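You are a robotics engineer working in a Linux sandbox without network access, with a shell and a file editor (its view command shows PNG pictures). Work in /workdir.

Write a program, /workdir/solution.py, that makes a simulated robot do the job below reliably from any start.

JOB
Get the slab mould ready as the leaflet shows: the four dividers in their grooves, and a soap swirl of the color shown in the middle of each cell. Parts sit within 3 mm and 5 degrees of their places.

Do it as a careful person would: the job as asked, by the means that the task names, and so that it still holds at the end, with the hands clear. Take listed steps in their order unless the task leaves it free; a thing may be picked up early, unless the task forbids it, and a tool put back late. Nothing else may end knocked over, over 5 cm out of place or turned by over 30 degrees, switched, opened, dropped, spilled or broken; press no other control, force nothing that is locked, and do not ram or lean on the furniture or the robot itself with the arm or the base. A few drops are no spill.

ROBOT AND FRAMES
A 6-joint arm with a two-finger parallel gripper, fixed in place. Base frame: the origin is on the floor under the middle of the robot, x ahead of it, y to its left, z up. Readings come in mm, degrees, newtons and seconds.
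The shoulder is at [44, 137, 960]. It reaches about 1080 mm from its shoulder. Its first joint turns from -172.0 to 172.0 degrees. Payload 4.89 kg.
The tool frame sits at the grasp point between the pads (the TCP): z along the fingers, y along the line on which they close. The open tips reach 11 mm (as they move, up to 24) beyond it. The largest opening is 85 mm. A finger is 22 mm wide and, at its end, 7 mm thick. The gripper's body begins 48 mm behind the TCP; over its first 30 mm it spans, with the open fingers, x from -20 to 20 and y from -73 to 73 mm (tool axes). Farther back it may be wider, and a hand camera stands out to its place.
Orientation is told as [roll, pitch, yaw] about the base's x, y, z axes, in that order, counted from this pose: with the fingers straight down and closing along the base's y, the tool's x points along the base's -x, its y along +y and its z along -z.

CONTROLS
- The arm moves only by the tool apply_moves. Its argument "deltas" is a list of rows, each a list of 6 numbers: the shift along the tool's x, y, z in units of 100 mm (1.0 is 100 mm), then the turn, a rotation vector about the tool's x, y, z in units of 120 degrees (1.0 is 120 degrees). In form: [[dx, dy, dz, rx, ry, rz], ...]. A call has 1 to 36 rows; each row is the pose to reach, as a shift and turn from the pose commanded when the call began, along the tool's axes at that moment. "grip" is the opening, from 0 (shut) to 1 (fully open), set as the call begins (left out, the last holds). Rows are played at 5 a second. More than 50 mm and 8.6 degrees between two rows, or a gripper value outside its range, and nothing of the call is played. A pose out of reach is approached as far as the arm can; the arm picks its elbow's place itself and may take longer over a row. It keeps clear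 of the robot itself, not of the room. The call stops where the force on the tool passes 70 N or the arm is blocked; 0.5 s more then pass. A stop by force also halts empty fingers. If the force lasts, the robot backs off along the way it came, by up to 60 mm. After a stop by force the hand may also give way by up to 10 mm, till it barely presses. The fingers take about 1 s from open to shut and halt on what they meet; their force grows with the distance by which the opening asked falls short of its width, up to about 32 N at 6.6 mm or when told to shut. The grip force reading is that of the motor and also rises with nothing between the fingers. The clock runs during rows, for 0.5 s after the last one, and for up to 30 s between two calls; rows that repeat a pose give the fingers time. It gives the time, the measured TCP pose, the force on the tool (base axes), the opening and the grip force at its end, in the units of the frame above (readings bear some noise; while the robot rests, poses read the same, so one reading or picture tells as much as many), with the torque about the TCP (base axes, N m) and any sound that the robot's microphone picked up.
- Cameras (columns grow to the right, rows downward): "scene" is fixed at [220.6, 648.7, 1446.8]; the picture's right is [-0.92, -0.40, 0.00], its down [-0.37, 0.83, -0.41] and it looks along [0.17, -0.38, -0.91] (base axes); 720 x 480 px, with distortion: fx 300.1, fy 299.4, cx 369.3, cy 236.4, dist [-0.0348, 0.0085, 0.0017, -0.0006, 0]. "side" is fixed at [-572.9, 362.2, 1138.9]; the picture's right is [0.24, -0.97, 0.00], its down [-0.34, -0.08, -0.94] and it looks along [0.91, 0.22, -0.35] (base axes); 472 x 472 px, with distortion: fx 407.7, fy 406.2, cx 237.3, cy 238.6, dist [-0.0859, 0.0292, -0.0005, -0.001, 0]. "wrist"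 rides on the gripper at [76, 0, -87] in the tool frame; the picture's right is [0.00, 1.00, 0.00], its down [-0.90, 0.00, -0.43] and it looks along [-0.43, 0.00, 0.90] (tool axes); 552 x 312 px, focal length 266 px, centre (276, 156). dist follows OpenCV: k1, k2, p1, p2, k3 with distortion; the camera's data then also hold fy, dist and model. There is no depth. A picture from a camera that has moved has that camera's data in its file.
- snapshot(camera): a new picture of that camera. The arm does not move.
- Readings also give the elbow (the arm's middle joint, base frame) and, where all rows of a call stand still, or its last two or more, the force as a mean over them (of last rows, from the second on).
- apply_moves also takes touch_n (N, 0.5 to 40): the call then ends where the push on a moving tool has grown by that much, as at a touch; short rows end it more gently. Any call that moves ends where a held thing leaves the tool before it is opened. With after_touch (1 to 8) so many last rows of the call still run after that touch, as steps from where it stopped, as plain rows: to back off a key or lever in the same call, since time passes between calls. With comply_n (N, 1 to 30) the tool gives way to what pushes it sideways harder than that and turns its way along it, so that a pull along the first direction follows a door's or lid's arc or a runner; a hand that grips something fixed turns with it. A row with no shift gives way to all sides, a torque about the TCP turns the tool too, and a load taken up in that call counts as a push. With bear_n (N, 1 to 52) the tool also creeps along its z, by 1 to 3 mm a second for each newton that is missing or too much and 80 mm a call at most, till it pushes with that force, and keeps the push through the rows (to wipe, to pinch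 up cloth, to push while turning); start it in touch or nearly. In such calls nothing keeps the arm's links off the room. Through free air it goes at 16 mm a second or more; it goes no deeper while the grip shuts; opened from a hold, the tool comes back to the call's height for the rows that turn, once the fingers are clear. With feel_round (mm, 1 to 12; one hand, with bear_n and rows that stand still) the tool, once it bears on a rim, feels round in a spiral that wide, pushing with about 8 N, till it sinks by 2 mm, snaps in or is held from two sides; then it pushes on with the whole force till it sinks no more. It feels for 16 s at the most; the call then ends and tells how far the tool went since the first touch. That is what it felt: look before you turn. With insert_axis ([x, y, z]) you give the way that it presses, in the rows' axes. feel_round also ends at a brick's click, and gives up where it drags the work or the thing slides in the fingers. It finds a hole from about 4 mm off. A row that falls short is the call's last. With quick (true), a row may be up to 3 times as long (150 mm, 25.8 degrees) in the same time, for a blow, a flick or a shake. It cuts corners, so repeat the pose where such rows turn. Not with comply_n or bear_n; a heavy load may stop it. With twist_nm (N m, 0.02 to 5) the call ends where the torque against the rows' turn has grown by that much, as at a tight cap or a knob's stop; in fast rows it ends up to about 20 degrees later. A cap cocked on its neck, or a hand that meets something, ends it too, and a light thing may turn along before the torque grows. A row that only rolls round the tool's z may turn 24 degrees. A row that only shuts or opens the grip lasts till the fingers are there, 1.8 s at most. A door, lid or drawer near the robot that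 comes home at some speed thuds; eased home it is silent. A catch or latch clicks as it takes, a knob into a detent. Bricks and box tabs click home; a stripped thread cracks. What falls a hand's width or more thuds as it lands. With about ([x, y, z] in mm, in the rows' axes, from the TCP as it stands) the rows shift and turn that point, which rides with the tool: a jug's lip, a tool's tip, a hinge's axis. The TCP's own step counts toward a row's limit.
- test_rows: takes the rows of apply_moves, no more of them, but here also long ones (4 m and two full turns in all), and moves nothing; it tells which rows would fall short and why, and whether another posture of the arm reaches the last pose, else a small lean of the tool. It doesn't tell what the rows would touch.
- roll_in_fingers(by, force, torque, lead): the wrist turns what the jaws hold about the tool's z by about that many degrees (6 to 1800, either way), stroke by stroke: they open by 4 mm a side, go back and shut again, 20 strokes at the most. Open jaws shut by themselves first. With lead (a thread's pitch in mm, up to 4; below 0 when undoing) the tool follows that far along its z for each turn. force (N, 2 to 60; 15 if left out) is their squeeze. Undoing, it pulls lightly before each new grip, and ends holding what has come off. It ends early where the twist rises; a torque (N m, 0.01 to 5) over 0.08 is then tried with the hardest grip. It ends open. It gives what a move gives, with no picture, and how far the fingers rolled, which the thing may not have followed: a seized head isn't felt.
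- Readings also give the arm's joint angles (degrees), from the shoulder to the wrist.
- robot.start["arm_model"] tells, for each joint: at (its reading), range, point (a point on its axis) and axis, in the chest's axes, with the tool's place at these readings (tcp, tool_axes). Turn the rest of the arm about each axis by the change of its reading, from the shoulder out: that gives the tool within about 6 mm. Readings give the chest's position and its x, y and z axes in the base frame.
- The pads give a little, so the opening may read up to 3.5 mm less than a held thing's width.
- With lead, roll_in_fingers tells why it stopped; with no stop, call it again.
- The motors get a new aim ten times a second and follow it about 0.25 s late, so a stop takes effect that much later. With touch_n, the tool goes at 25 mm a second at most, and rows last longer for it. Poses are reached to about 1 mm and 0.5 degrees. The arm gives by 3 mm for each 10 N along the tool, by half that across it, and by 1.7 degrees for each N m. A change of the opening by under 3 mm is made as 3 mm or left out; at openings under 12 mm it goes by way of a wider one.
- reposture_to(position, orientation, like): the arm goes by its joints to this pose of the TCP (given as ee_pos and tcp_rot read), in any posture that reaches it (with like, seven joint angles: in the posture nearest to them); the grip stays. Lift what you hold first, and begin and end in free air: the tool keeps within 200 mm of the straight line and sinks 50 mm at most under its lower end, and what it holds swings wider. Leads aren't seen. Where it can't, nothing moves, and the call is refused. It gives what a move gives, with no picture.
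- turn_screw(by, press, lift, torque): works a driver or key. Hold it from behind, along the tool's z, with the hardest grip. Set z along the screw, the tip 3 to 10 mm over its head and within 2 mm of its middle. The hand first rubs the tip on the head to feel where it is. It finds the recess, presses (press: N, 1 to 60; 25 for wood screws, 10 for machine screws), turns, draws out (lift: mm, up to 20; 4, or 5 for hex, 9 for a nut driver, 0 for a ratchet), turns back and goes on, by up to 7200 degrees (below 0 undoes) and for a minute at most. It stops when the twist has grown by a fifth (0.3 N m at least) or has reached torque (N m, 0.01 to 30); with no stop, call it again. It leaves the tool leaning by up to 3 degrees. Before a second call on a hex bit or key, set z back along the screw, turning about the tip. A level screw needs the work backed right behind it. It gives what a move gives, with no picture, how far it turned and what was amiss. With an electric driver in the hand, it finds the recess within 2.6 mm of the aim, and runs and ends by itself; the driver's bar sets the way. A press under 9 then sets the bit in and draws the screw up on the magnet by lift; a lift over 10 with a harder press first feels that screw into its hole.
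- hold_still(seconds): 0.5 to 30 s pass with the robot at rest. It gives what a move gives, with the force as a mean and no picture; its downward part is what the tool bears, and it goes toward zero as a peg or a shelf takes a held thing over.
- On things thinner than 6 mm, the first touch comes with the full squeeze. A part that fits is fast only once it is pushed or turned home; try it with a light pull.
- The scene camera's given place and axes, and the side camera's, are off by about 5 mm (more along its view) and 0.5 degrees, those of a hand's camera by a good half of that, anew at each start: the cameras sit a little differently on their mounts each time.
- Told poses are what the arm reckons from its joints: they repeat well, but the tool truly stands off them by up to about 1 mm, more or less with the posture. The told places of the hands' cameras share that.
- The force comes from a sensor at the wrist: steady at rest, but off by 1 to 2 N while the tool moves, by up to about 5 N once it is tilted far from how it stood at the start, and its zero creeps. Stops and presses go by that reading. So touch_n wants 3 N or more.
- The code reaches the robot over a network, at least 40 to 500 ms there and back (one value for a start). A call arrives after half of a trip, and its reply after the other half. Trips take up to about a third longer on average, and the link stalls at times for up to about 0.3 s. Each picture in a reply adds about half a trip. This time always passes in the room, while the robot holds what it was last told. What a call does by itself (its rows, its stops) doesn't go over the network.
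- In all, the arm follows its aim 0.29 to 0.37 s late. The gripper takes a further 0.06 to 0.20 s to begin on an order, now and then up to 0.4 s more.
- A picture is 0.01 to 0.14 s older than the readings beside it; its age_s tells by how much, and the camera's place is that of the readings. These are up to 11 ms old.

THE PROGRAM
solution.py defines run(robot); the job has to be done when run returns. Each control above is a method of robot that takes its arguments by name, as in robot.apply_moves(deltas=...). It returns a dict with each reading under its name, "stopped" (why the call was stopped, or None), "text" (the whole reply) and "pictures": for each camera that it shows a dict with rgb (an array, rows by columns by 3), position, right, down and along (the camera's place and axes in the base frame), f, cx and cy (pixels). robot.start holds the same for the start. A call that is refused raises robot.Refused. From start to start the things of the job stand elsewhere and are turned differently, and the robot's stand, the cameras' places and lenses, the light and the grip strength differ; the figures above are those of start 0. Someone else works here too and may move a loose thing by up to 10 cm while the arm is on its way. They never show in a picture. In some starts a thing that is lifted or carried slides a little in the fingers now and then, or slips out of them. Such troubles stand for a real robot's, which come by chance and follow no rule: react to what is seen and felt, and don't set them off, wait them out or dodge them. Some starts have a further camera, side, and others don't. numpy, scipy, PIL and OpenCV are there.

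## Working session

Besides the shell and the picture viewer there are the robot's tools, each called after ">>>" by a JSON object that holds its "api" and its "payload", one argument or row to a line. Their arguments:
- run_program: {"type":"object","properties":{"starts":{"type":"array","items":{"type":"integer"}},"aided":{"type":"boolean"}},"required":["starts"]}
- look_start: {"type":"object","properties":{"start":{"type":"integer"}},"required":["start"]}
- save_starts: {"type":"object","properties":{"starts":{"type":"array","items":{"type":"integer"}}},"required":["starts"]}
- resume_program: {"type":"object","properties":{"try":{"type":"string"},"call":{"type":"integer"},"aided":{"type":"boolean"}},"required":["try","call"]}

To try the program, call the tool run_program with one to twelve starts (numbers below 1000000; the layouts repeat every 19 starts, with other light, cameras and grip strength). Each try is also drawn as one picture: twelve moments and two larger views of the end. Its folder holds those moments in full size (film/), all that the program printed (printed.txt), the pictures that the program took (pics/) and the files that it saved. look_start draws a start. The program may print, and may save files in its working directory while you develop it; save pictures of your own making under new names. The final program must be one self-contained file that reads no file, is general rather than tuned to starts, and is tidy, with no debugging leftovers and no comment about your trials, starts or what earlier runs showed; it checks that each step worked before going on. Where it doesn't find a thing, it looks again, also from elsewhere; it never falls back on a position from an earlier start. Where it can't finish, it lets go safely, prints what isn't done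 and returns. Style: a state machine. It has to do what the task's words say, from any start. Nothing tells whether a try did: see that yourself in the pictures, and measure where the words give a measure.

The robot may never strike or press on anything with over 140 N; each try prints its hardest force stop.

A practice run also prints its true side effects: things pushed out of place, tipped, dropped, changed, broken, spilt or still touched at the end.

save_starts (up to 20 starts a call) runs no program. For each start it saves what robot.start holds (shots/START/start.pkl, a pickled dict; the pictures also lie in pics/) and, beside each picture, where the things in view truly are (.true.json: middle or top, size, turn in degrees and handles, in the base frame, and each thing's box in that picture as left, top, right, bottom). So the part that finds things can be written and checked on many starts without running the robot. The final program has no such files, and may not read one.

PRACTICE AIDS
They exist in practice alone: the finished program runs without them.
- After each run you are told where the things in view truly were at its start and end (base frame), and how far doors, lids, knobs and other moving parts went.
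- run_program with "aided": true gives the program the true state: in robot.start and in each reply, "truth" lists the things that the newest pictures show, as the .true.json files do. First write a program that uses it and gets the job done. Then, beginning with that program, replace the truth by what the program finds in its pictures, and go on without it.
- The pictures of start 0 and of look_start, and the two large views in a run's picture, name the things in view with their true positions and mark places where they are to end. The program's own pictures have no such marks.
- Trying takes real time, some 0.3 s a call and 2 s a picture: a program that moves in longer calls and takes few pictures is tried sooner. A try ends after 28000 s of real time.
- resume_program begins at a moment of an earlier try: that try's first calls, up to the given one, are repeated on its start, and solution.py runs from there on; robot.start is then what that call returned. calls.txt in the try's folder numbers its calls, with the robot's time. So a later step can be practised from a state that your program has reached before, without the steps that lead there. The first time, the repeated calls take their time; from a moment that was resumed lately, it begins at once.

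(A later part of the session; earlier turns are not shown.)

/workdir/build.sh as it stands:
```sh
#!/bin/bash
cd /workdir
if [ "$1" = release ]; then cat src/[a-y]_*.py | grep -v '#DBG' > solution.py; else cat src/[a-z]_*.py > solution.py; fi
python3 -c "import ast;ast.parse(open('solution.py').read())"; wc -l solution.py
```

>>> {"api": "run_program", "payload": {
  "starts": [71,1005],
  "aided": true
}}

```text
start 71: the program ran to its end; ended at 606 s after 284 calls; force stops 0; side effects: none; picture: runs/042_start71/film.png
truly, at the start (base frame, mm): slab mould middle [618.0, 354.0, 758.0], turned -94.0 degrees; long divider middle [419.0, 564.0, 766.0], turned 54.0 degrees; short divider middle [338.0, 623.0, 766.0], turned 54.0 degrees; long divider middle [460.0, 535.0, 766.0], turned 54.0 degrees; short divider middle [379.0, 594.0, 766.0], turned 54.0 degrees; red soap swirl middle [687.0, 118.0, 757.0], turned -135.0 degrees; yellow soap swirl middle [732.0, 168.0, 757.0], turned -88.0 degrees; green soap swirl middle [791.0, 225.0, 757.0], turned -41.0 degrees; yellow soap swirl middle [784.0, 116.0, 757.0], turned 6.0 degrees; green soap swirl middle [842.0, 174.0, 757.0], turned 53.0 degrees; red soap swirl middle [729.0, 65.0, 757.0], turned 100.0 degrees; green soap swirl middle [907.0, 97.0, 757.0], turned -81.0 degrees; red soap swirl middle [777.0, 18.0, 757.0], turned -166.0 degrees; yellow soap swirl middle [836.0, 72.0, 757.0], turned -119.0 degrees; swirl board middle [785.0, 120.0, 743.0], turned -45.0 degrees
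truly, at the end (base frame, mm): slab mould middle [618.0, 354.0, 758.0], turned -94.0 degrees; long divider middle [589.0, 355.0, 771.0], turned 86.0 degrees; short divider middle [615.0, 317.0, 771.0], turned -4.0 degrees; long divider middle [649.0, 352.0, 771.0], turned 86.0 degrees; short divider middle [621.0, 391.0, 771.0], turned -4.0 degrees; red soap swirl middle [558.0, 358.0, 762.0], turned -135.0 degrees; yellow soap swirl middle [623.0, 428.0, 762.0], turned -91.0 degrees; green soap swirl middle [562.0, 432.0, 762.0], turned -51.0 degrees; yellow soap swirl middle [552.0, 285.0, 762.0], turned 4.0 degrees; green soap swirl middle [618.0, 354.0, 762.0], turned 42.0 degrees; red soap swirl middle [683.0, 424.0, 762.0], turned 103.0 degrees; green soap swirl middle [672.0, 276.0, 762.0], turned -85.0 degrees; red soap swirl middle [611.0, 280.0, 762.0], turned -162.0 degrees; yellow soap swirl middle [677.0, 350.0, 762.0], turned -121.0 degrees; slab mould leaflet middle [869.0, 533.0, 873.0], turned -48.0 degrees; swirl board middle [785.0, 120.0, 743.0], turned -45.0 degrees
  FORCESTOP stopped in row 4: the held thing left the tool; the commande 172.9 [397.8, 535.4, 854.6] [-0.3, 0.3, -0.3] {}
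A divider has left the fingers; looking for it.
XLOST VERDICT dividers [1.4 0.  0. ] swirls [1.8 0.  0. ]
The mould is ready: four dividers and nine swirls are in place.

start 1005: the program ran to its end; ended at 836 s after 342 calls; force stops 0; side effects: none; picture: runs/042_start1005/film.png
truly, at the start (base frame, mm): slab mould middle [378.0, 590.0, 758.0], turned 21.0 degrees; long divider middle [67.0, 573.0, 766.0], turned 70.0 degrees; short divider middle [-27.0, 607.0, 766.0], turned 70.0 degrees; long divider middle [114.0, 556.0, 766.0], turned 70.0 degrees; short divider middle [20.0, 590.0, 766.0], turned 70.0 degrees; red soap swirl middle [593.0, 484.0, 757.0], turned -94.0 degrees; yellow soap swirl middle [595.0, 551.0, 757.0], turned -47.0 degrees; green soap swirl middle [603.0, 633.0, 757.0], turned 0.0 degrees; yellow soap swirl middle [668.0, 546.0, 757.0], turned 47.0 degrees; green soap swirl middle [675.0, 627.0, 757.0], turned 94.0 degrees; red soap swirl middle [660.0, 472.0, 757.0], turned 141.0 degrees; green soap swirl middle [785.0, 598.0, 756.0], turned 130.0 degrees; red soap swirl middle [727.0, 467.0, 757.0], turned -125.0 degrees; yellow soap swirl middle [737.0, 546.0, 757.0], turned -78.0 degrees; divider board middle [44.0, 581.0, 749.0], turned -20.0 degrees
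truly, at the end (base frame, mm): slab mould middle [378.0, 590.0, 758.0], turned 21.0 degrees; long divider middle [389.0, 563.0, 771.0], turned 21.0 degrees; short divider middle [344.0, 578.0, 771.0], turned 111.0 degrees; long divider middle [367.0, 619.0, 771.0], turned 21.0 degrees; short divider middle [413.0, 604.0, 771.0], turned 111.0 degrees; red soap swirl middle [289.0, 619.0, 762.0], turned -20.0 degrees; yellow soap swirl middle [310.0, 562.0, 762.0], turned 29.0 degrees; green soap swirl middle [332.0, 508.0, 762.0], turned 67.0 degrees; yellow soap swirl middle [358.0, 645.0, 762.0], turned 125.0 degrees; green soap swirl middle [379.0, 589.0, 762.0], turned 167.0 degrees; red soap swirl middle [400.0, 534.0, 762.0], turned -137.0 degrees; green soap swirl middle [426.0, 672.0, 762.0], turned -92.0 degrees; red soap swirl middle [448.0, 616.0, 762.0], turned -44.0 degrees; yellow soap swirl middle [469.0, 560.0, 762.0], turned -1.0 degrees; swirl board middle [666.0, 550.0, 743.0], turned -4.0 degrees; slab mould leaflet middle [500.0, 933.0, 873.0], turned 0.0 degrees
XLOST VERDICT dividers [1.4 0.  0. ] swirls [1.8 0.  0. ]
The mould is ready: four dividers and nine swirls are in place.
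```

```bash
cd /workdir && for s in 71 1005; do grep -n "BOARDS\|STATE" runs/042_start$s/log.txt | awk '{printf "%s ", ($1 ~ /BOARDS/ ? $0 : $2":"int($3))}' | cut -c1-1500; echo; done; ./build.sh release && python3 t_lint.py; cp solution.py v/release_c.py; cat t_judge.py
```

```text
survey:0 2:BOARDS {'swirls': array([783.67, 110.37, 746.  , 135.  ]), 'dividers': array([399.67, 560.37, 746.  , 144.  ])} calibrate_camera:3 inspect:20 fetch_divider:24 carry_divider:41 line_up_divider:44 seat_divider:50 inspect:64 fetch_divider:67 carry_divider:85 line_up_divider:88 seat_divider:94 inspect:108 fetch_divider:111 carry_divider:128 line_up_divider:131 seat_divider:137 inspect:152 fetch_divider:153 carry_divider:171 recover:172 fetch_divider:177 carry_divider:193 line_up_divider:196 seat_divider:200 inspect:214 choose_swirl:219 seek_swirls:219 choose_swirl:231 seek_swirls:231 choose_swirl:235 fetch_swirl:235 take_swirl:237 set_swirl:255 inspect:273 choose_swirl:275 fetch_swirl:275 take_swirl:278 set_swirl:295 inspect:313 choose_swirl:315 fetch_swirl:315 take_swirl:318 set_swirl:336 inspect:354 choose_swirl:356 fetch_swirl:356 take_swirl:359 set_swirl:377 inspect:395 choose_swirl:397 fetch_swirl:397 take_swirl:401 set_swirl:419 inspect:436 choose_swirl:437 fetch_swirl:437 take_swirl:441 set_swirl:459 inspect:479 choose_swirl:481 fetch_swirl:481 take_swirl:485 set_swirl:503 inspect:521 choose_swirl:522 fetch_swirl:522 take_swirl:527 set_swirl:544 inspect:562 choose_swirl:564 fetch_swirl:564 take_swirl:568 set_swirl:585 inspect:603 choose_swirl:605 finish:605 

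survey:0 2:BOARDS {'swirls': array([674.71, 537.16, 746.  , 177.  ]), 'dividers': array([566.71, 207.16, 746.  ,  90.  ])} calibrate_camera:3 inspect:23 fetch_divider:26 fetch_divider:49 carry_divider:69 line_up_divider:72 seat_divider:82 inspect:98 fetch_divider:102 carry_divider:123 line_up_divider:126 seat_divider:139 inspect:154 fetch_divider:158 carry_divider:180 line_up_divider:183 seat_divider:198 inspect:213 fetch_divider:215 carry_divider:236 line_up_divider:240 seat_divider:255 inspect:270 choose_swirl:275 seek_swirls:275 choose_swirl:291 seek_swirls:291 choose_swirl:294 fetch_swirl:294 take_swirl:297 set_swirl:317 inspect:338 choose_swirl:340 fetch_swirl:340 take_swirl:345 set_swirl:364 inspect:384 choose_swirl:386 fetch_swirl:386 take_swirl:391 set_swirl:409 inspect:429 choose_swirl:431 fetch_swirl:431 take_swirl:436 set_swirl:454 inspect:475 choose_swirl:477 fetch_swirl:477 take_swirl:481 set_swirl:500 inspect:520 choose_swirl:522 fetch_swirl:522 take_swirl:547 restand_swirl:566 fetch_swirl:583 take_swirl:585 set_swirl:605 inspect:625 choose_swirl:628 fetch_swirl:628 take_swirl:633 set_swirl:653 inspect:673 choose_swirl:675 fetch_swirl:675 take_swirl:694 set_swirl:718 inspect:741 choose_swirl:744 fetch_swirl:744 take_swirl:749 set_swirl:768 inspect:788 choose_swirl:790 fetch_swirl:790 take_swirl:795 set_swirl:813 inspect:833 choose_swirl:835 finish:835 

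2036 solution.py
write-only attrs []
long lines []
['    r, g, b = np.moveaxis(np.log(np.maximum(rgb, 0) + 4.0), -1, 0)', '        image = np.nan_to_num(130.0 * np.log(view.rgb / 45.0 + 1.0)).clip(0, 255).astype(np.uint8)', '    white = np.log(cv2.remap(view.rgb[..., 2], uv[..., 0], uv[..., 1], cv2.INTER_LINEAR,']
# rows: start | mould x y yaw | long, short, long, short: x y yaw | swirls r y g y g r g r y: x y
import sys, numpy as np
PLAN=("ryg","ygr","gry")
for line in open(sys.argv[1]):
    s,m,d,w=[np.array(p.split(),float) for p in line.split('|')]
    c,sn=np.cos(np.radians(m[2])),np.sin(np.radians(m[2])); R=np.array([[c,-sn],[sn,c]])
    d=d.reshape(4,3); D=(d[:,:2]-m[:2])@R; W=(w.reshape(9,2)-m[:2])@R
    goal=np.array([(0,30*np.sign(p[1])) if k%2==0 else (37*np.sign(p[0]),0) for k,p in enumerate(D)])
    ang=np.abs((d[:,2]-m[2]-[0,90,0,90]+90)%180-90).max()
    cell=np.round(W/(74,60)).astype(int)
    ok=any(all(PLAN[1-h*j][1+h*i]==k for (i,j),k in zip(cell,"rygygrgry")) for h in (1,-1))
    print(int(s[0]),'dividers %.1f mm %.0f deg'%(np.hypot(*(D-goal).T).max(),ang),len({tuple(g) for g in goal}),'| swirls %.1f mm'%np.hypot(*(W-cell*(74,60)).T).max(),len({tuple(x) for x in cell}),'colours',ok)
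```

>>> {"api": "run_program", "payload": {
  "starts": [75,76,77,78,79,80,81,82,83,84,85,86]
}}

```text
start 75: the program ran to its end; ended at 660 s after 332 calls; force stops 0; side effects: none; picture: runs/043_start75/film.png
truly, at the start (base frame, mm): slab mould middle [523.0, 290.0, 758.0], turned -53.0 degrees; long divider middle [288.0, 409.0, 766.0], turned 44.0 degrees; short divider middle [219.0, 481.0, 766.0], turned 44.0 degrees; long divider middle [323.0, 373.0, 766.0], turned 44.0 degrees; short divider middle [254.0, 445.0, 766.0], turned 44.0 degrees; red soap swirl middle [620.0, 86.0, 757.0], turned -147.0 degrees; yellow soap swirl middle [675.0, 126.0, 757.0], turned -100.0 degrees; green soap swirl middle [711.0, 207.0, 755.0], turned 36.0 degrees; yellow soap swirl middle [715.0, 65.0, 757.0], turned -6.0 degrees; green soap swirl middle [784.0, 110.0, 757.0], turned 41.0 degrees; red soap swirl middle [652.0, 26.0, 757.0], turned 88.0 degrees; green soap swirl middle [818.0, 57.0, 757.0], turned 135.0 degrees; red soap swirl middle [734.0, -59.0, 755.0], turned -21.0 degrees; yellow soap swirl middle [757.0, 11.0, 757.0], turned -131.0 degrees
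truly, at the end (base frame, mm): slab mould middle [523.0, 288.0, 758.0], turned -53.0 degrees; long divider middle [500.0, 270.0, 771.0], turned -53.0 degrees; short divider middle [501.0, 317.0, 771.0], turned 37.0 degrees; long divider middle [548.0, 306.0, 771.0], turned -53.0 degrees; short divider middle [545.0, 259.0, 771.0], turned 36.0 degrees; red soap swirl middle [527.0, 382.0, 762.0], turned -108.0 degrees; yellow soap swirl middle [478.0, 347.0, 762.0], turned -66.0 degrees; green soap swirl middle [431.0, 312.0, 762.0], turned 134.0 degrees; yellow soap swirl middle [571.0, 323.0, 762.0], turned 45.0 degrees; green soap swirl middle [523.0, 288.0, 762.0], turned 84.0 degrees; red soap swirl middle [475.0, 253.0, 762.0], turned 134.0 degrees; green soap swirl middle [615.0, 264.0, 762.0], turned -179.0 degrees; red soap swirl middle [567.0, 228.0, 762.0], turned 69.0 degrees; yellow soap swirl middle [518.0, 193.0, 762.0], turned -98.0 degrees; divider board middle [271.0, 427.0, 749.0], turned -46.0 degrees; swirl board middle [717.0, 69.0, 743.0], turned -57.0 degrees
A grasp at a swirl has missed; looking again.
A swirl has left the fingers; looking for it.
The mould is ready: four dividers and nine swirls are in place.

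start 76: the program ran to its end; ended at 601 s after 263 calls; force stops 0; side effects: none; picture: runs/043_start76/film.png
truly, at the start (base frame, mm): slab mould middle [265.0, 642.0, 758.0], turned 13.0 degrees; long divider middle [-4.0, 547.0, 766.0], turned 80.0 degrees; short divider middle [-102.0, 565.0, 766.0], turned 80.0 degrees; long divider middle [46.0, 538.0, 766.0], turned 80.0 degrees; short divider middle [-53.0, 556.0, 766.0], turned 80.0 degrees; red soap swirl middle [501.0, 591.0, 757.0], turned -115.0 degrees; yellow soap swirl middle [512.0, 652.0, 757.0], turned -41.0 degrees; green soap swirl middle [562.0, 728.0, 757.0], turned -21.0 degrees; yellow soap swirl middle [593.0, 623.0, 757.0], turned 26.0 degrees; green soap swirl middle [627.0, 697.0, 757.0], turned 73.0 degrees; red soap swirl middle [560.0, 556.0, 757.0], turned 120.0 degrees; green soap swirl middle [684.0, 671.0, 757.0], turned 167.0 degrees; red soap swirl middle [621.0, 529.0, 757.0], turned -146.0 degrees; yellow soap swirl middle [657.0, 600.0, 757.0], turned -99.0 degrees; swirl board middle [592.0, 627.0, 743.0], turned -25.0 degrees
truly, at the end (base frame, mm): slab mould middle [265.0, 642.0, 758.0], turned 13.0 degrees; long divider middle [272.0, 613.0, 771.0], turned 13.0 degrees; short divider middle [229.0, 634.0, 771.0], turned 103.0 degrees; long divider middle [259.0, 671.0, 771.0], turned 13.0 degrees; short divider middle [301.0, 651.0, 771.0], turned 103.0 degrees; red soap swirl middle [179.0, 682.0, 762.0], turned -52.0 degrees; yellow soap swirl middle [193.0, 624.0, 762.0], turned 14.0 degrees; green soap swirl middle [207.0, 566.0, 762.0], turned 35.0 degrees; yellow soap swirl middle [251.0, 699.0, 762.0], turned 86.0 degrees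; green soap swirl middle [265.0, 641.0, 762.0], turned 131.0 degrees; red soap swirl middle [278.0, 584.0, 762.0], turned -174.0 degrees; green soap swirl middle [323.0, 717.0, 762.0], turned -122.0 degrees; red soap swirl middle [337.0, 658.0, 762.0], turned -73.0 degrees; yellow soap swirl middle [351.0, 599.0, 762.0], turned -31.0 degrees; slab mould leaflet middle [270.0, 951.0, 873.0], turned -9.0 degrees; divider board middle [-28.0, 551.0, 749.0], turned -10.0 degrees
The mould is ready: four dividers and nine swirls are in place.

start 77: the program ran to its end; ended at 824 s after 389 calls; force stops 0; side effects: none; picture: runs/043_start77/film.png
truly, at the start (base frame, mm): slab mould middle [360.0, 686.0, 758.0], turned -163.0 degrees; long divider middle [78.0, 643.0, 766.0], turned 84.0 degrees; short divider middle [-22.0, 654.0, 766.0], turned 84.0 degrees; long divider middle [127.0, 637.0, 766.0], turned 84.0 degrees; short divider middle [28.0, 648.0, 766.0], turned 84.0 degrees; red soap swirl middle [594.0, 593.0, 757.0], turned -109.0 degrees; yellow soap swirl middle [613.0, 657.0, 757.0], turned -62.0 degrees; green soap swirl middle [598.0, 724.0, 757.0], turned 54.0 degrees; yellow soap swirl middle [682.0, 633.0, 757.0], turned 32.0 degrees; green soap swirl middle [710.0, 710.0, 757.0], turned 79.0 degrees; red soap swirl middle [655.0, 563.0, 757.0], turned 126.0 degrees; green soap swirl middle [769.0, 688.0, 757.0], turned 173.0 degrees; red soap swirl middle [719.0, 542.0, 757.0], turned -140.0 degrees; yellow soap swirl middle [748.0, 615.0, 757.0], turned -93.0 degrees; divider board middle [53.0, 645.0, 749.0], turned -6.0 degrees
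truly, at the end (base frame, mm): slab mould middle [360.0, 686.0, 758.0], turned -163.0 degrees; long divider middle [369.0, 657.0, 771.0], turned 17.0 degrees; short divider middle [325.0, 676.0, 771.0], turned 107.0 degrees; long divider middle [352.0, 715.0, 771.0], turned 17.0 degrees; short divider middle [396.0, 696.0, 771.0], turned 106.0 degrees; red soap swirl middle [273.0, 721.0, 762.0], turned -43.0 degrees; yellow soap swirl middle [290.0, 663.0, 762.0], turned -29.0 degrees; green soap swirl middle [307.0, 606.0, 762.0], turned 114.0 degrees; yellow soap swirl middle [344.0, 742.0, 762.0], turned 100.0 degrees; green soap swirl middle [361.0, 684.0, 762.0], turned 150.0 degrees; red soap swirl middle [379.0, 627.0, 762.0], turned -162.0 degrees; green soap swirl middle [415.0, 763.0, 762.0], turned -124.0 degrees; red soap swirl middle [432.0, 706.0, 762.0], turned -68.0 degrees; yellow soap swirl middle [449.0, 649.0, 762.0], turned -7.0 degrees; divider board middle [53.0, 645.0, 749.0], turned -6.0 degrees; swirl board middle [681.0, 637.0, 743.0], turned -20.0 degrees
A divider has left the fingers; looking for it.
A divider does not sit true in the fingers; taking it anew.
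A divider does not sit true in the fingers; taking it anew.
The mould is ready: four dividers and nine swirls are in place.

start 78: the program ran to its end; ended at 1152 s after 458 calls; force stops 0; side effects: none; picture: runs/043_start78/film.png
truly, at the start (base frame, mm): slab mould middle [367.0, 693.0, 758.0], turned 0.0 degrees; long divider middle [85.0, 590.0, 766.0], turned 82.0 degrees; short divider middle [-14.0, 604.0, 766.0], turned 82.0 degrees; long divider middle [135.0, 583.0, 766.0], turned 82.0 degrees; short divider middle [36.0, 597.0, 766.0], turned 82.0 degrees; red soap swirl middle [562.0, 581.0, 757.0], turned 78.0 degrees; yellow soap swirl middle [571.0, 635.0, 757.0], turned -42.0 degrees; green soap swirl middle [570.0, 718.0, 757.0], turned 5.0 degrees; yellow soap swirl middle [643.0, 637.0, 757.0], turned 52.0 degrees; green soap swirl middle [642.0, 719.0, 757.0], turned 99.0 degrees; red soap swirl middle [642.0, 562.0, 757.0], turned 146.0 degrees; green soap swirl middle [728.0, 714.0, 757.0], turned -136.0 degrees; red soap swirl middle [710.0, 564.0, 757.0], turned -120.0 degrees; yellow soap swirl middle [733.0, 640.0, 757.0], turned -81.0 degrees; divider board middle [61.0, 593.0, 749.0], turned -8.0 degrees
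truly, at the end (base frame, mm): slab mould middle [367.0, 693.0, 758.0], turned 0.0 degrees; long divider middle [367.0, 664.0, 771.0], turned 0.0 degrees; short divider middle [330.0, 694.0, 771.0], turned -90.0 degrees; long divider middle [367.0, 724.0, 771.0], turned 0.0 degrees; short divider middle [404.0, 694.0, 771.0], turned 90.0 degrees; red soap swirl middle [293.0, 752.0, 762.0], turned 131.0 degrees; yellow soap swirl middle [293.0, 692.0, 762.0], turned 9.0 degrees; green soap swirl middle [293.0, 632.0, 762.0], turned 54.0 degrees; yellow soap swirl middle [366.0, 752.0, 762.0], turned 102.0 degrees; green soap swirl middle [367.0, 693.0, 762.0], turned 148.0 degrees; red soap swirl middle [367.0, 633.0, 762.0], turned -159.0 degrees; green soap swirl middle [440.0, 753.0, 762.0], turned -81.0 degrees; red soap swirl middle [441.0, 693.0, 762.0], turned -63.0 degrees; yellow soap swirl middle [441.0, 633.0, 762.0], turned -62.0 degrees; swirl board middle [641.0, 640.0, 743.0], turned 1.0 degrees; divider board middle [60.0, 594.0, 749.0], turned -8.0 degrees
A divider has left the fingers; looking for it.
A divider does not sit true in the fingers; taking it anew.
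A divider has left the fingers; looking for it.
A divider does not sit true in the fingers; taking it anew.
A divider does not sit true in the fingers; taking it anew.
The mould is ready: four dividers and nine swirls are in place.

start 79: the program ran to its end; ended at 618 s after 291 calls; force stops 0; side effects: none; picture: runs/043_start79/film.png
truly, at the start (base frame, mm): slab mould middle [269.0, 630.0, 758.0], turned -81.0 degrees; long divider middle [-20.0, 649.0, 766.0], turned 99.0 degrees; short divider middle [-119.0, 634.0, 766.0], turned 99.0 degrees; long divider middle [29.0, 657.0, 766.0], turned 99.0 degrees; short divider middle [-69.0, 641.0, 766.0], turned 99.0 degrees; red soap swirl middle [537.0, 580.0, 757.0], turned -93.0 degrees; yellow soap swirl middle [538.0, 647.0, 757.0], turned -46.0 degrees; green soap swirl middle [544.0, 730.0, 757.0], turned 1.0 degrees; yellow soap swirl middle [611.0, 643.0, 757.0], turned 48.0 degrees; green soap swirl middle [617.0, 725.0, 757.0], turned 95.0 degrees; red soap swirl middle [604.0, 569.0, 757.0], turned 142.0 degrees; green soap swirl middle [679.0, 720.0, 757.0], turned -171.0 degrees; red soap swirl middle [671.0, 566.0, 757.0], turned -124.0 degrees; yellow soap swirl middle [679.0, 644.0, 757.0], turned -77.0 degrees; divider board middle [-45.0, 645.0, 749.0], turned 9.0 degrees
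truly, at the end (base frame, mm): slab mould middle [269.0, 630.0, 758.0], turned -81.0 degrees; long divider middle [239.0, 625.0, 771.0], turned 99.0 degrees; short divider middle [274.0, 593.0, 771.0], turned 10.0 degrees; long divider middle [298.0, 635.0, 771.0], turned 99.0 degrees; short divider middle [263.0, 666.0, 771.0], turned 9.0 degrees; red soap swirl middle [208.0, 620.0, 762.0], turned -121.0 degrees; yellow soap swirl middle [221.0, 547.0, 762.0], turned -76.0 degrees; green soap swirl middle [269.0, 629.0, 762.0], turned -38.0 degrees; yellow soap swirl middle [257.0, 703.0, 762.0], turned 16.0 degrees; green soap swirl middle [197.0, 693.0, 762.0], turned 56.0 degrees; red soap swirl middle [280.0, 557.0, 762.0], turned 118.0 degrees; green soap swirl middle [339.0, 567.0, 762.0], turned 158.0 degrees; red soap swirl middle [314.0, 712.0, 762.0], turned -150.0 degrees; yellow soap swirl middle [326.0, 639.0, 762.0], turned -108.0 degrees; divider board middle [-45.0, 645.0, 749.0], turned 9.0 degrees; slab mould leaflet middle [268.0, 1032.0, 873.0], turned -5.0 degrees
The mould is ready: four dividers and nine swirls are in place.

start 80: the program ran to its end; ended at 672 s after 284 calls; force stops 0; side effects: none; picture: runs/043_start80/film.png
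truly, at the start (base frame, mm): slab mould middle [360.0, 646.0, 758.0], turned -82.0 degrees; long divider middle [48.0, 572.0, 766.0], turned 84.0 degrees; short divider middle [-52.0, 582.0, 766.0], turned 84.0 degrees; long divider middle [97.0, 567.0, 766.0], turned 84.0 degrees; short divider middle [-2.0, 577.0, 766.0], turned 84.0 degrees; red soap swirl middle [564.0, 546.0, 757.0], turned -82.0 degrees; yellow soap swirl middle [553.0, 612.0, 757.0], turned -35.0 degrees; green soap swirl middle [543.0, 694.0, 757.0], turned 12.0 degrees; yellow soap swirl middle [625.0, 622.0, 757.0], turned 59.0 degrees; green soap swirl middle [615.0, 703.0, 757.0], turned 106.0 degrees; red soap swirl middle [632.0, 548.0, 757.0], turned 153.0 degrees; green soap swirl middle [730.0, 704.0, 755.0], turned 116.0 degrees; red soap swirl middle [699.0, 558.0, 757.0], turned -113.0 degrees; yellow soap swirl middle [702.0, 614.0, 757.0], turned -14.0 degrees
truly, at the end (base frame, mm): slab mould middle [360.0, 645.0, 758.0], turned -82.0 degrees; long divider middle [331.0, 641.0, 771.0], turned 98.0 degrees; short divider middle [366.0, 609.0, 771.0], turned 8.0 degrees; long divider middle [390.0, 650.0, 771.0], turned 98.0 degrees; short divider middle [355.0, 682.0, 771.0], turned 8.0 degrees; red soap swirl middle [301.0, 637.0, 762.0], turned -101.0 degrees; yellow soap swirl middle [311.0, 563.0, 762.0], turned -71.0 degrees; green soap swirl middle [290.0, 710.0, 762.0], turned -25.0 degrees; yellow soap swirl middle [348.0, 719.0, 762.0], turned 28.0 degrees; green soap swirl middle [360.0, 646.0, 762.0], turned 73.0 degrees; red soap swirl middle [370.0, 572.0, 762.0], turned 127.0 degrees; green soap swirl middle [430.0, 581.0, 762.0], turned 121.0 degrees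; red soap swirl middle [407.0, 728.0, 762.0], turned -134.0 degrees; yellow soap swirl middle [419.0, 654.0, 762.0], turned -36.0 degrees; swirl board middle [622.0, 625.0, 743.0], turned 8.0 degrees; slab mould leaflet middle [463.0, 995.0, 873.0], turned -5.0 degrees
A grasp at a swirl has missed; looking again.
The mould is ready: four dividers and nine swirls are in place.

start 81: the program ran to its end; ended at 575 s after 290 calls; force stops 0; side effects: none; picture: runs/043_start81/film.png
truly, at the start (base frame, mm): slab mould middle [615.0, 338.0, 758.0], turned -129.0 degrees; long divider middle [416.0, 517.0, 766.0], turned 37.0 degrees; short divider middle [357.0, 597.0, 766.0], turned 37.0 degrees; long divider middle [446.0, 476.0, 766.0], turned 37.0 degrees; short divider middle [387.0, 557.0, 766.0], turned 37.0 degrees; red soap swirl middle [761.0, 118.0, 757.0], turned -170.0 degrees; yellow soap swirl middle [791.0, 165.0, 757.0], turned -79.0 degrees; green soap swirl middle [818.0, 242.0, 757.0], turned 16.0 degrees; yellow soap swirl middle [850.0, 122.0, 757.0], turned 15.0 degrees; green soap swirl middle [899.0, 188.0, 757.0], turned 62.0 degrees; red soap swirl middle [816.0, 69.0, 757.0], turned -130.0 degrees; green soap swirl middle [980.0, 100.0, 755.0], turned 101.0 degrees; red soap swirl middle [918.0, 21.0, 755.0], turned 137.0 degrees; yellow soap swirl middle [909.0, 86.0, 757.0], turned -110.0 degrees
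truly, at the end (base frame, mm): slab mould middle [615.0, 338.0, 758.0], turned -129.0 degrees; long divider middle [592.0, 356.0, 771.0], turned 51.0 degrees; short divider middle [593.0, 309.0, 771.0], turned -39.0 degrees; long divider middle [639.0, 318.0, 771.0], turned 51.0 degrees; short divider middle [638.0, 366.0, 771.0], turned -39.0 degrees; red soap swirl middle [569.0, 375.0, 762.0], turned 148.0 degrees; yellow soap swirl middle [522.0, 319.0, 762.0], turned -76.0 degrees; green soap swirl middle [616.0, 433.0, 762.0], turned -35.0 degrees; yellow soap swirl middle [661.0, 395.0, 762.0], turned -25.0 degrees; green soap swirl middle [615.0, 338.0, 762.0], turned 18.0 degrees; red soap swirl middle [568.0, 281.0, 762.0], turned -159.0 degrees; green soap swirl middle [614.0, 243.0, 762.0], turned 100.0 degrees; red soap swirl middle [707.0, 359.0, 762.0], turned 133.0 degrees; yellow soap swirl middle [661.0, 300.0, 762.0], turned -147.0 degrees; divider board middle [402.0, 537.0, 749.0], turned -53.0 degrees; slab mould leaflet middle [957.0, 452.0, 873.0], turned -40.0 degrees
The mould is ready: four dividers and nine swirls are in place.

start 82: the program ran to its end; ended at 590 s after 280 calls; force stops 0; side effects: none; picture: runs/043_start82/film.png
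truly, at the start (base frame, mm): slab mould middle [262.0, 585.0, 758.0], turned 175.0 degrees; long divider middle [1.0, 533.0, 766.0], turned 99.0 degrees; short divider middle [-98.0, 518.0, 766.0], turned 99.0 degrees; long divider middle [51.0, 541.0, 766.0], turned 99.0 degrees; short divider middle [-48.0, 526.0, 766.0], turned 99.0 degrees; red soap swirl middle [459.0, 481.0, 757.0], turned -6.0 degrees; yellow soap swirl middle [491.0, 528.0, 757.0], turned -57.0 degrees; green soap swirl middle [464.0, 613.0, 755.0], turned -18.0 degrees; yellow soap swirl middle [562.0, 511.0, 757.0], turned 37.0 degrees; green soap swirl middle [582.0, 590.0, 757.0], turned 84.0 degrees; red soap swirl middle [530.0, 437.0, 757.0], turned -24.0 degrees; green soap swirl middle [679.0, 551.0, 757.0], turned 17.0 degrees; red soap swirl middle [662.0, 435.0, 755.0], turned 39.0 degrees; yellow soap swirl middle [629.0, 500.0, 757.0], turned -88.0 degrees; divider board middle [-24.0, 530.0, 749.0], turned 9.0 degrees
truly, at the end (base frame, mm): slab mould middle [262.0, 585.0, 758.0], turned 175.0 degrees; long divider middle [260.0, 555.0, 771.0], turned -5.0 degrees; short divider middle [225.0, 588.0, 771.0], turned 85.0 degrees; long divider middle [265.0, 615.0, 771.0], turned -5.0 degrees; short divider middle [299.0, 582.0, 771.0], turned 85.0 degrees; red soap swirl middle [194.0, 649.0, 762.0], turned 41.0 degrees; yellow soap swirl middle [189.0, 589.0, 762.0], turned -12.0 degrees; green soap swirl middle [184.0, 530.0, 762.0], turned 81.0 degrees; yellow soap swirl middle [267.0, 643.0, 762.0], turned 89.0 degrees; green soap swirl middle [262.0, 584.0, 762.0], turned 129.0 degrees; red soap swirl middle [257.0, 525.0, 762.0], turned 28.0 degrees; green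 soap swirl middle [341.0, 637.0, 762.0], turned 67.0 degrees; red soap swirl middle [335.0, 578.0, 762.0], turned 136.0 degrees; yellow soap swirl middle [332.0, 517.0, 762.0], turned -36.0 degrees; swirl board middle [561.0, 515.0, 743.0], turned -14.0 degrees; divider board middle [-24.0, 530.0, 749.0], turned 9.0 degrees
The mould is ready: four dividers and nine swirls are in place.

start 83: the program ran to its end; ended at 626 s after 297 calls; force stops 0; side effects: none; picture: runs/043_start83/film.png
truly, at the start (base frame, mm): slab mould middle [655.0, 322.0, 758.0], turned -150.0 degrees; long divider middle [427.0, 527.0, 766.0], turned 63.0 degrees; short divider middle [337.0, 572.0, 766.0], turned 63.0 degrees; long divider middle [472.0, 505.0, 766.0], turned 63.0 degrees; short divider middle [382.0, 550.0, 766.0], turned 63.0 degrees; red soap swirl middle [723.0, 96.0, 757.0], turned -142.0 degrees; yellow soap swirl middle [774.0, 140.0, 757.0], turned -95.0 degrees; green soap swirl middle [820.0, 203.0, 757.0], turned -53.0 degrees; yellow soap swirl middle [819.0, 82.0, 757.0], turned -1.0 degrees; green soap swirl middle [884.0, 131.0, 757.0], turned 46.0 degrees; red soap swirl middle [758.0, 39.0, 757.0], turned 93.0 degrees; green soap swirl middle [922.0, 82.0, 757.0], turned 140.0 degrees; red soap swirl middle [800.0, -14.0, 757.0], turned -173.0 degrees; yellow soap swirl middle [865.0, 31.0, 757.0], turned -126.0 degrees
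truly, at the end (base frame, mm): slab mould middle [655.0, 322.0, 758.0], turned -150.0 degrees; long divider middle [640.0, 348.0, 771.0], turned 30.0 degrees; short divider middle [623.0, 303.0, 771.0], turned -60.0 degrees; long divider middle [670.0, 296.0, 771.0], turned 30.0 degrees; short divider middle [687.0, 341.0, 771.0], turned -60.0 degrees; red soap swirl middle [625.0, 374.0, 762.0], turned 156.0 degrees; yellow soap swirl middle [561.0, 338.0, 762.0], turned -155.0 degrees; green soap swirl middle [690.0, 411.0, 762.0], turned -123.0 degrees; yellow soap swirl middle [719.0, 358.0, 762.0], turned -60.0 degrees; green soap swirl middle [656.0, 322.0, 762.0], turned -23.0 degrees; red soap swirl middle [591.0, 285.0, 762.0], turned 19.0 degrees; green soap swirl middle [620.0, 234.0, 762.0], turned 87.0 degrees; red soap swirl middle [748.0, 307.0, 762.0], turned 133.0 degrees; yellow soap swirl middle [684.0, 271.0, 762.0], turned 179.0 degrees; slab mould leaflet middle [869.0, 576.0, 873.0], turned -60.0 degrees; swirl board middle [821.0, 86.0, 743.0], turned -52.0 degrees
A swirl has left the fingers; looking for it.
A grasp at a swirl has missed; looking again.
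The mould is ready: four dividers and nine swirls are in place.

start 84: the program ran to its end; ended at 584 s after 275 calls; force stops 0; side effects: none; picture: runs/043_start84/film.png
truly, at the start (base frame, mm): slab mould middle [341.0, 633.0, 758.0], turned -179.0 degrees; long divider middle [42.0, 580.0, 766.0], turned 81.0 degrees; short divider middle [-57.0, 596.0, 766.0], turned 81.0 degrees; long divider middle [92.0, 572.0, 766.0], turned 81.0 degrees; short divider middle [-7.0, 588.0, 766.0], turned 81.0 degrees; red soap swirl middle [582.0, 489.0, 757.0], turned -86.0 degrees; yellow soap swirl middle [574.0, 556.0, 757.0], turned -39.0 degrees; green soap swirl middle [532.0, 632.0, 757.0], turned 77.0 degrees; yellow soap swirl middle [647.0, 561.0, 757.0], turned 55.0 degrees; green soap swirl middle [642.0, 643.0, 757.0], turned 102.0 degrees; red soap swirl middle [650.0, 487.0, 757.0], turned 149.0 degrees; green soap swirl middle [704.0, 647.0, 757.0], turned -164.0 degrees; red soap swirl middle [717.0, 492.0, 757.0], turned -117.0 degrees; yellow soap swirl middle [715.0, 571.0, 757.0], turned -70.0 degrees; swirl board middle [645.0, 565.0, 743.0], turned 4.0 degrees
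truly, at the end (base frame, mm): slab mould middle [341.0, 634.0, 758.0], turned -179.0 degrees; long divider middle [342.0, 604.0, 771.0], turned 1.0 degrees; short divider middle [304.0, 634.0, 771.0], turned 91.0 degrees; long divider middle [341.0, 664.0, 771.0], turned 1.0 degrees; short divider middle [378.0, 635.0, 771.0], turned 91.0 degrees; red soap swirl middle [267.0, 691.0, 762.0], turned -26.0 degrees; yellow soap swirl middle [268.0, 632.0, 762.0], turned 20.0 degrees; green soap swirl middle [267.0, 571.0, 762.0], turned 132.0 degrees; yellow soap swirl middle [341.0, 692.0, 762.0], turned 110.0 degrees; green soap swirl middle [341.0, 632.0, 762.0], turned 149.0 degrees; red soap swirl middle [342.0, 572.0, 762.0], turned -155.0 degrees; green soap swirl middle [415.0, 694.0, 762.0], turned -105.0 degrees; red soap swirl middle [416.0, 633.0, 762.0], turned -57.0 degrees; yellow soap swirl middle [416.0, 574.0, 762.0], turned -17.0 degrees; slab mould leaflet middle [324.0, 946.0, 873.0], turned 17.0 degrees; swirl board middle [645.0, 565.0, 743.0], turned 4.0 degrees
The mould is ready: four dividers and nine swirls are in place.

start 85: the program ran to its end; ended at 674 s after 338 calls; force stops 0; side effects: none; picture: runs/043_start85/film.png
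truly, at the start (base frame, mm): slab mould middle [304.0, 583.0, 758.0], turned 3.0 degrees; long divider middle [33.0, 520.0, 766.0], turned 98.0 degrees; short divider middle [-66.0, 506.0, 766.0], turned 98.0 degrees; long divider middle [82.0, 527.0, 766.0], turned 98.0 degrees; short divider middle [-17.0, 513.0, 766.0], turned 98.0 degrees; red soap swirl middle [590.0, 454.0, 757.0], turned -75.0 degrees; yellow soap swirl middle [570.0, 518.0, 757.0], turned -28.0 degrees; green soap swirl middle [549.0, 598.0, 757.0], turned 19.0 degrees; yellow soap swirl middle [640.0, 538.0, 757.0], turned 66.0 degrees; green soap swirl middle [619.0, 617.0, 757.0], turned 113.0 degrees; red soap swirl middle [657.0, 465.0, 757.0], turned 160.0 degrees; green soap swirl middle [700.0, 633.0, 757.0], turned 84.0 degrees; red soap swirl middle [737.0, 495.0, 757.0], turned -160.0 degrees; yellow soap swirl middle [705.0, 561.0, 757.0], turned -59.0 degrees; divider board middle [8.0, 517.0, 749.0], turned 8.0 degrees
truly, at the end (base frame, mm): slab mould middle [304.0, 583.0, 758.0], turned 3.0 degrees; long divider middle [306.0, 553.0, 771.0], turned 3.0 degrees; short divider middle [268.0, 581.0, 771.0], turned 93.0 degrees; long divider middle [303.0, 613.0, 771.0], turned 3.0 degrees; short divider middle [341.0, 585.0, 771.0], turned 93.0 degrees; red soap swirl middle [227.0, 638.0, 762.0], turned -10.0 degrees; yellow soap swirl middle [230.0, 578.0, 762.0], turned 30.0 degrees; green soap swirl middle [233.0, 519.0, 762.0], turned 69.0 degrees; yellow soap swirl middle [301.0, 641.0, 762.0], turned 120.0 degrees; green soap swirl middle [304.0, 583.0, 762.0], turned 164.0 degrees; red soap swirl middle [308.0, 522.0, 762.0], turned -132.0 degrees; green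 soap swirl middle [374.0, 647.0, 762.0], turned 142.0 degrees; red soap swirl middle [378.0, 587.0, 762.0], turned -92.0 degrees; yellow soap swirl middle [381.0, 526.0, 762.0], turned 2.0 degrees; divider board middle [8.0, 517.0, 749.0], turned 8.0 degrees; slab mould leaflet middle [463.0, 877.0, 873.0], turned -4.0 degrees
A swirl has left the fingers; looking for it.
A swirl has left the fingers; looking for it.
The mould is ready: four dividers and nine swirls are in place.

start 86: the program ran to its end; ended at 737 s after 356 calls; force stops 0; side effects: none; picture: runs/043_start86/film.png
truly, at the start (base frame, mm): slab mould middle [505.0, 270.0, 758.0], turned -38.0 degrees; long divider middle [273.0, 446.0, 766.0], turned 45.0 degrees; short divider middle [202.0, 517.0, 766.0], turned 45.0 degrees; long divider middle [308.0, 411.0, 766.0], turned 45.0 degrees; short divider middle [237.0, 481.0, 766.0], turned 45.0 degrees; red soap swirl middle [572.0, 36.0, 757.0], turned 114.0 degrees; yellow soap swirl middle [619.0, 70.0, 757.0], turned -87.0 degrees; green soap swirl middle [677.0, 129.0, 757.0], turned -40.0 degrees; yellow soap swirl middle [672.0, 20.0, 757.0], turned 7.0 degrees; green soap swirl middle [729.0, 79.0, 757.0], turned 54.0 degrees; red soap swirl middle [619.0, -32.0, 757.0], turned 101.0 degrees; green soap swirl middle [774.0, 35.0, 757.0], turned 148.0 degrees; red soap swirl middle [668.0, -78.0, 757.0], turned -165.0 degrees; yellow soap swirl middle [725.0, -23.0, 757.0], turned -118.0 degrees; swirl board middle [673.0, 24.0, 743.0], turned -44.0 degrees; slab mould leaflet middle [774.0, 472.0, 873.0], turned -59.0 degrees
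truly, at the end (base frame, mm): slab mould middle [505.0, 269.0, 758.0], turned -38.0 degrees; long divider middle [486.0, 246.0, 771.0], turned -39.0 degrees; short divider middle [476.0, 293.0, 771.0], turned 51.0 degrees; long divider middle [524.0, 293.0, 771.0], turned -39.0 degrees; short divider middle [534.0, 246.0, 771.0], turned 52.0 degrees; red soap swirl middle [484.0, 361.0, 762.0], turned 177.0 degrees; yellow soap swirl middle [447.0, 314.0, 762.0], turned -26.0 degrees; green soap swirl middle [409.0, 268.0, 762.0], turned 10.0 degrees; yellow soap swirl middle [541.0, 316.0, 762.0], turned 70.0 degrees; green soap swirl middle [505.0, 269.0, 762.0], turned 109.0 degrees; red soap swirl middle [467.0, 222.0, 762.0], turned 167.0 degrees; green soap swirl middle [600.0, 269.0, 762.0], turned -153.0 degrees; red soap swirl middle [562.0, 223.0, 762.0], turned -68.0 degrees; yellow soap swirl middle [525.0, 175.0, 762.0], turned -33.0 degrees; swirl board middle [673.0, 24.0, 743.0], turned -44.0 degrees; slab mould leaflet middle [774.0, 472.0, 873.0], turned -59.0 degrees
A divider does not sit true in the fingers; taking it anew.
A divider has left the fingers; looking for it.
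A divider does not sit true in the fingers; taking it anew.
A swirl has left the fingers; looking for it.
A swirl has left the fingers; looking for it.
The mould is ready: four dividers and nine swirls are in place.
```

```bash
cd /workdir && cat > v/r43.txt <<'EOF'
75|523 288 -53|500 270 -53 501 317 37 548 306 -53 545 259 36|527 382 478 347 431 312 571 323 523 288 475 253 615 264 567 228 518 193
76|265 642 13|272 613 13 229 634 103 259 671 13 301 651 103|179 682 193 624 207 566 251 699 265 641 278 584 323 717 337 658 351 599
77|360 686 -163|369 657 17 325 676 107 352 715 17 396 696 106|273 721 290 663 307 606 344 742 361 684 379 627 415 763 432 706 449 649
78|367 693 0|367 664 0 330 694 -90 367 724 0 404 694 90|293 752 293 692 293 632 366 752 367 693 367 633 440 753 441 693 441 633
79|269 630 -81|239 625 99 274 593 10 298 635 99 263 666 9|208 620 221 547 269 629 257 703 197 693 280 557 339 567 314 712 326 639
80|360 645 -82|331 641 98 366 609 8 390 650 98 355 682 8|301 637 311 563 290 710 348 719 360 646 370 572 430 581 407 728 419 654
81|615 338 -129|592 356 51 593 309 -39 639 318 51 638 366 -39|569 375 522 319 616 433 661 395 615 338 568 281 614 243 707 359 661 300
82|262 585 175|260 555 -5 225 588 85 265 615 -5 299 582 85|194 649 189 589 184 530 267 643 262 584 257 525 341 637 335 578 332 517
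83|655 322 -150|640 348 30 623 303 -60 670 296 30 687 341 -60|625 374 561 338 690 411 719 358 656 322 591 285 620 234 748 307 684 271
84|341 634 -179|342 604 1 304 634 91 341 664 1 378 635 91|267 691 268 632 267 571 341 692 341 632 342 572 415 694 416 633 416 574
85|304 583 3|306 553 3 268 581 93 303 613 3 341 585 93|227 638 230 578 233 519 301 641 304 583 308 522 374 647 378 587 381 526
86|505 269 -38|486 246 -39 476 293 51 524 293 -39 534 246 52|484 361 447 314 409 268 541 316 505 269 467 222 600 269 562 223 525 175
EOF
python3 t_judge.py v/r43.txt; cat t_bias.py | head -40
```

```text
75 dividers 1.0 mm 1 deg 4 | swirls 1.6 mm 9 colours True
76 dividers 0.8 mm 0 deg 4 | swirls 1.9 mm 9 colours True
77 dividers 1.0 mm 1 deg 4 | swirls 2.7 mm 9 colours True
78 dividers 1.0 mm 0 deg 4 | swirls 1.4 mm 9 colours True
79 dividers 0.9 mm 1 deg 4 | swirls 2.7 mm 9 colours True
80 dividers 1.1 mm 0 deg 4 | swirls 2.5 mm 9 colours True
81 dividers 1.3 mm 0 deg 4 | swirls 1.7 mm 9 colours True
82 dividers 0.6 mm 0 deg 4 | swirls 2.6 mm 9 colours True
83 dividers 0.5 mm 0 deg 4 | swirls 1.4 mm 9 colours True
84 dividers 0.6 mm 0 deg 4 | swirls 2.5 mm 9 colours True
85 dividers 1.0 mm 0 deg 4 | swirls 1.9 mm 9 colours True
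86 dividers 1.2 mm 1 deg 4 | swirls 1.8 mm 9 colours True
from dev import *
run=int(sys.argv[1]); res=[]; sh=[]; own=[]
for line in open(f'v/r{run}.txt'):
    s,m,d,w=[np.array(p.split(),float) for p in line.split('|')]; s=int(s[0]); w=w.reshape(9,2)
    cp,_,_=callpics(run,s); ns=list(cp.values()); bal=balance(run,s)
    pose=np.r_[m[:2],RIM,m[2]]; mount=np.zeros(6)
    for it in range(2):
        sights=[]
        for n in ns[1:6]:
            v=HandView(pic((run,s),n),mount,bal,85.,16); f=fit_mould(v,pose)
            if f: sights.append((v,*f))
        mount,pose,_=calibrate(sights)
    v=HandView(pic((run,s),ns[-1]),mount,bal,85.,4); p=fit_mould(v,np.r_[m[:2],RIM,m[2]])[0]
    T=np.r_[m[:2],RIM,m[2]]; E=[];O=[];C=[]
    for x in w:
        t=local(T,np.r_[x,762])[:2]; c=np.round(t/PITCH)*PITCH
        sw=fit_swirl(v,Swirl(None,placed(p,np.r_[c,-15]),UP),6.,slack=.3)
        o=local(p,sw.centre)[:2]-c; O.append(o); E.append(t-c-o); C.append(c)
    E,O,C=map(np.array,(E,O,C)); shift=E.mean(0); tan=C[:,::-1]*[-1,1]; rot=((E-shift)*tan).sum()/(tan**2).sum(); sc=((E-shift)*C).sum()/(C**2).sum()
    r=E-shift-rot*tan-sc*C; res.append(r); sh.append(np.r_[shift,np.degrees(rot),sc*95]); own+=list(np.hypot(*O.T))
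    print(s,len(sights),'own max %.2f'%np.hypot(*O.T).max(),'own mean',O.mean(0),'shift',shift,'rot %.2f scale %.2f'%(np.degrees(rot),sc*95),'res sd %.2f'%r.std(),'own yaw',round(wrap(p[3]-m[2],180),2))
print('resid sd',np.concatenate(res).std()*np.sqrt(18/14),'(rounding alone 0.29); rms of shift,rot,scale',np.sqrt((np.array(sh)**2).mean(0)),np.percentile(own,[50,90,97,100]))
```

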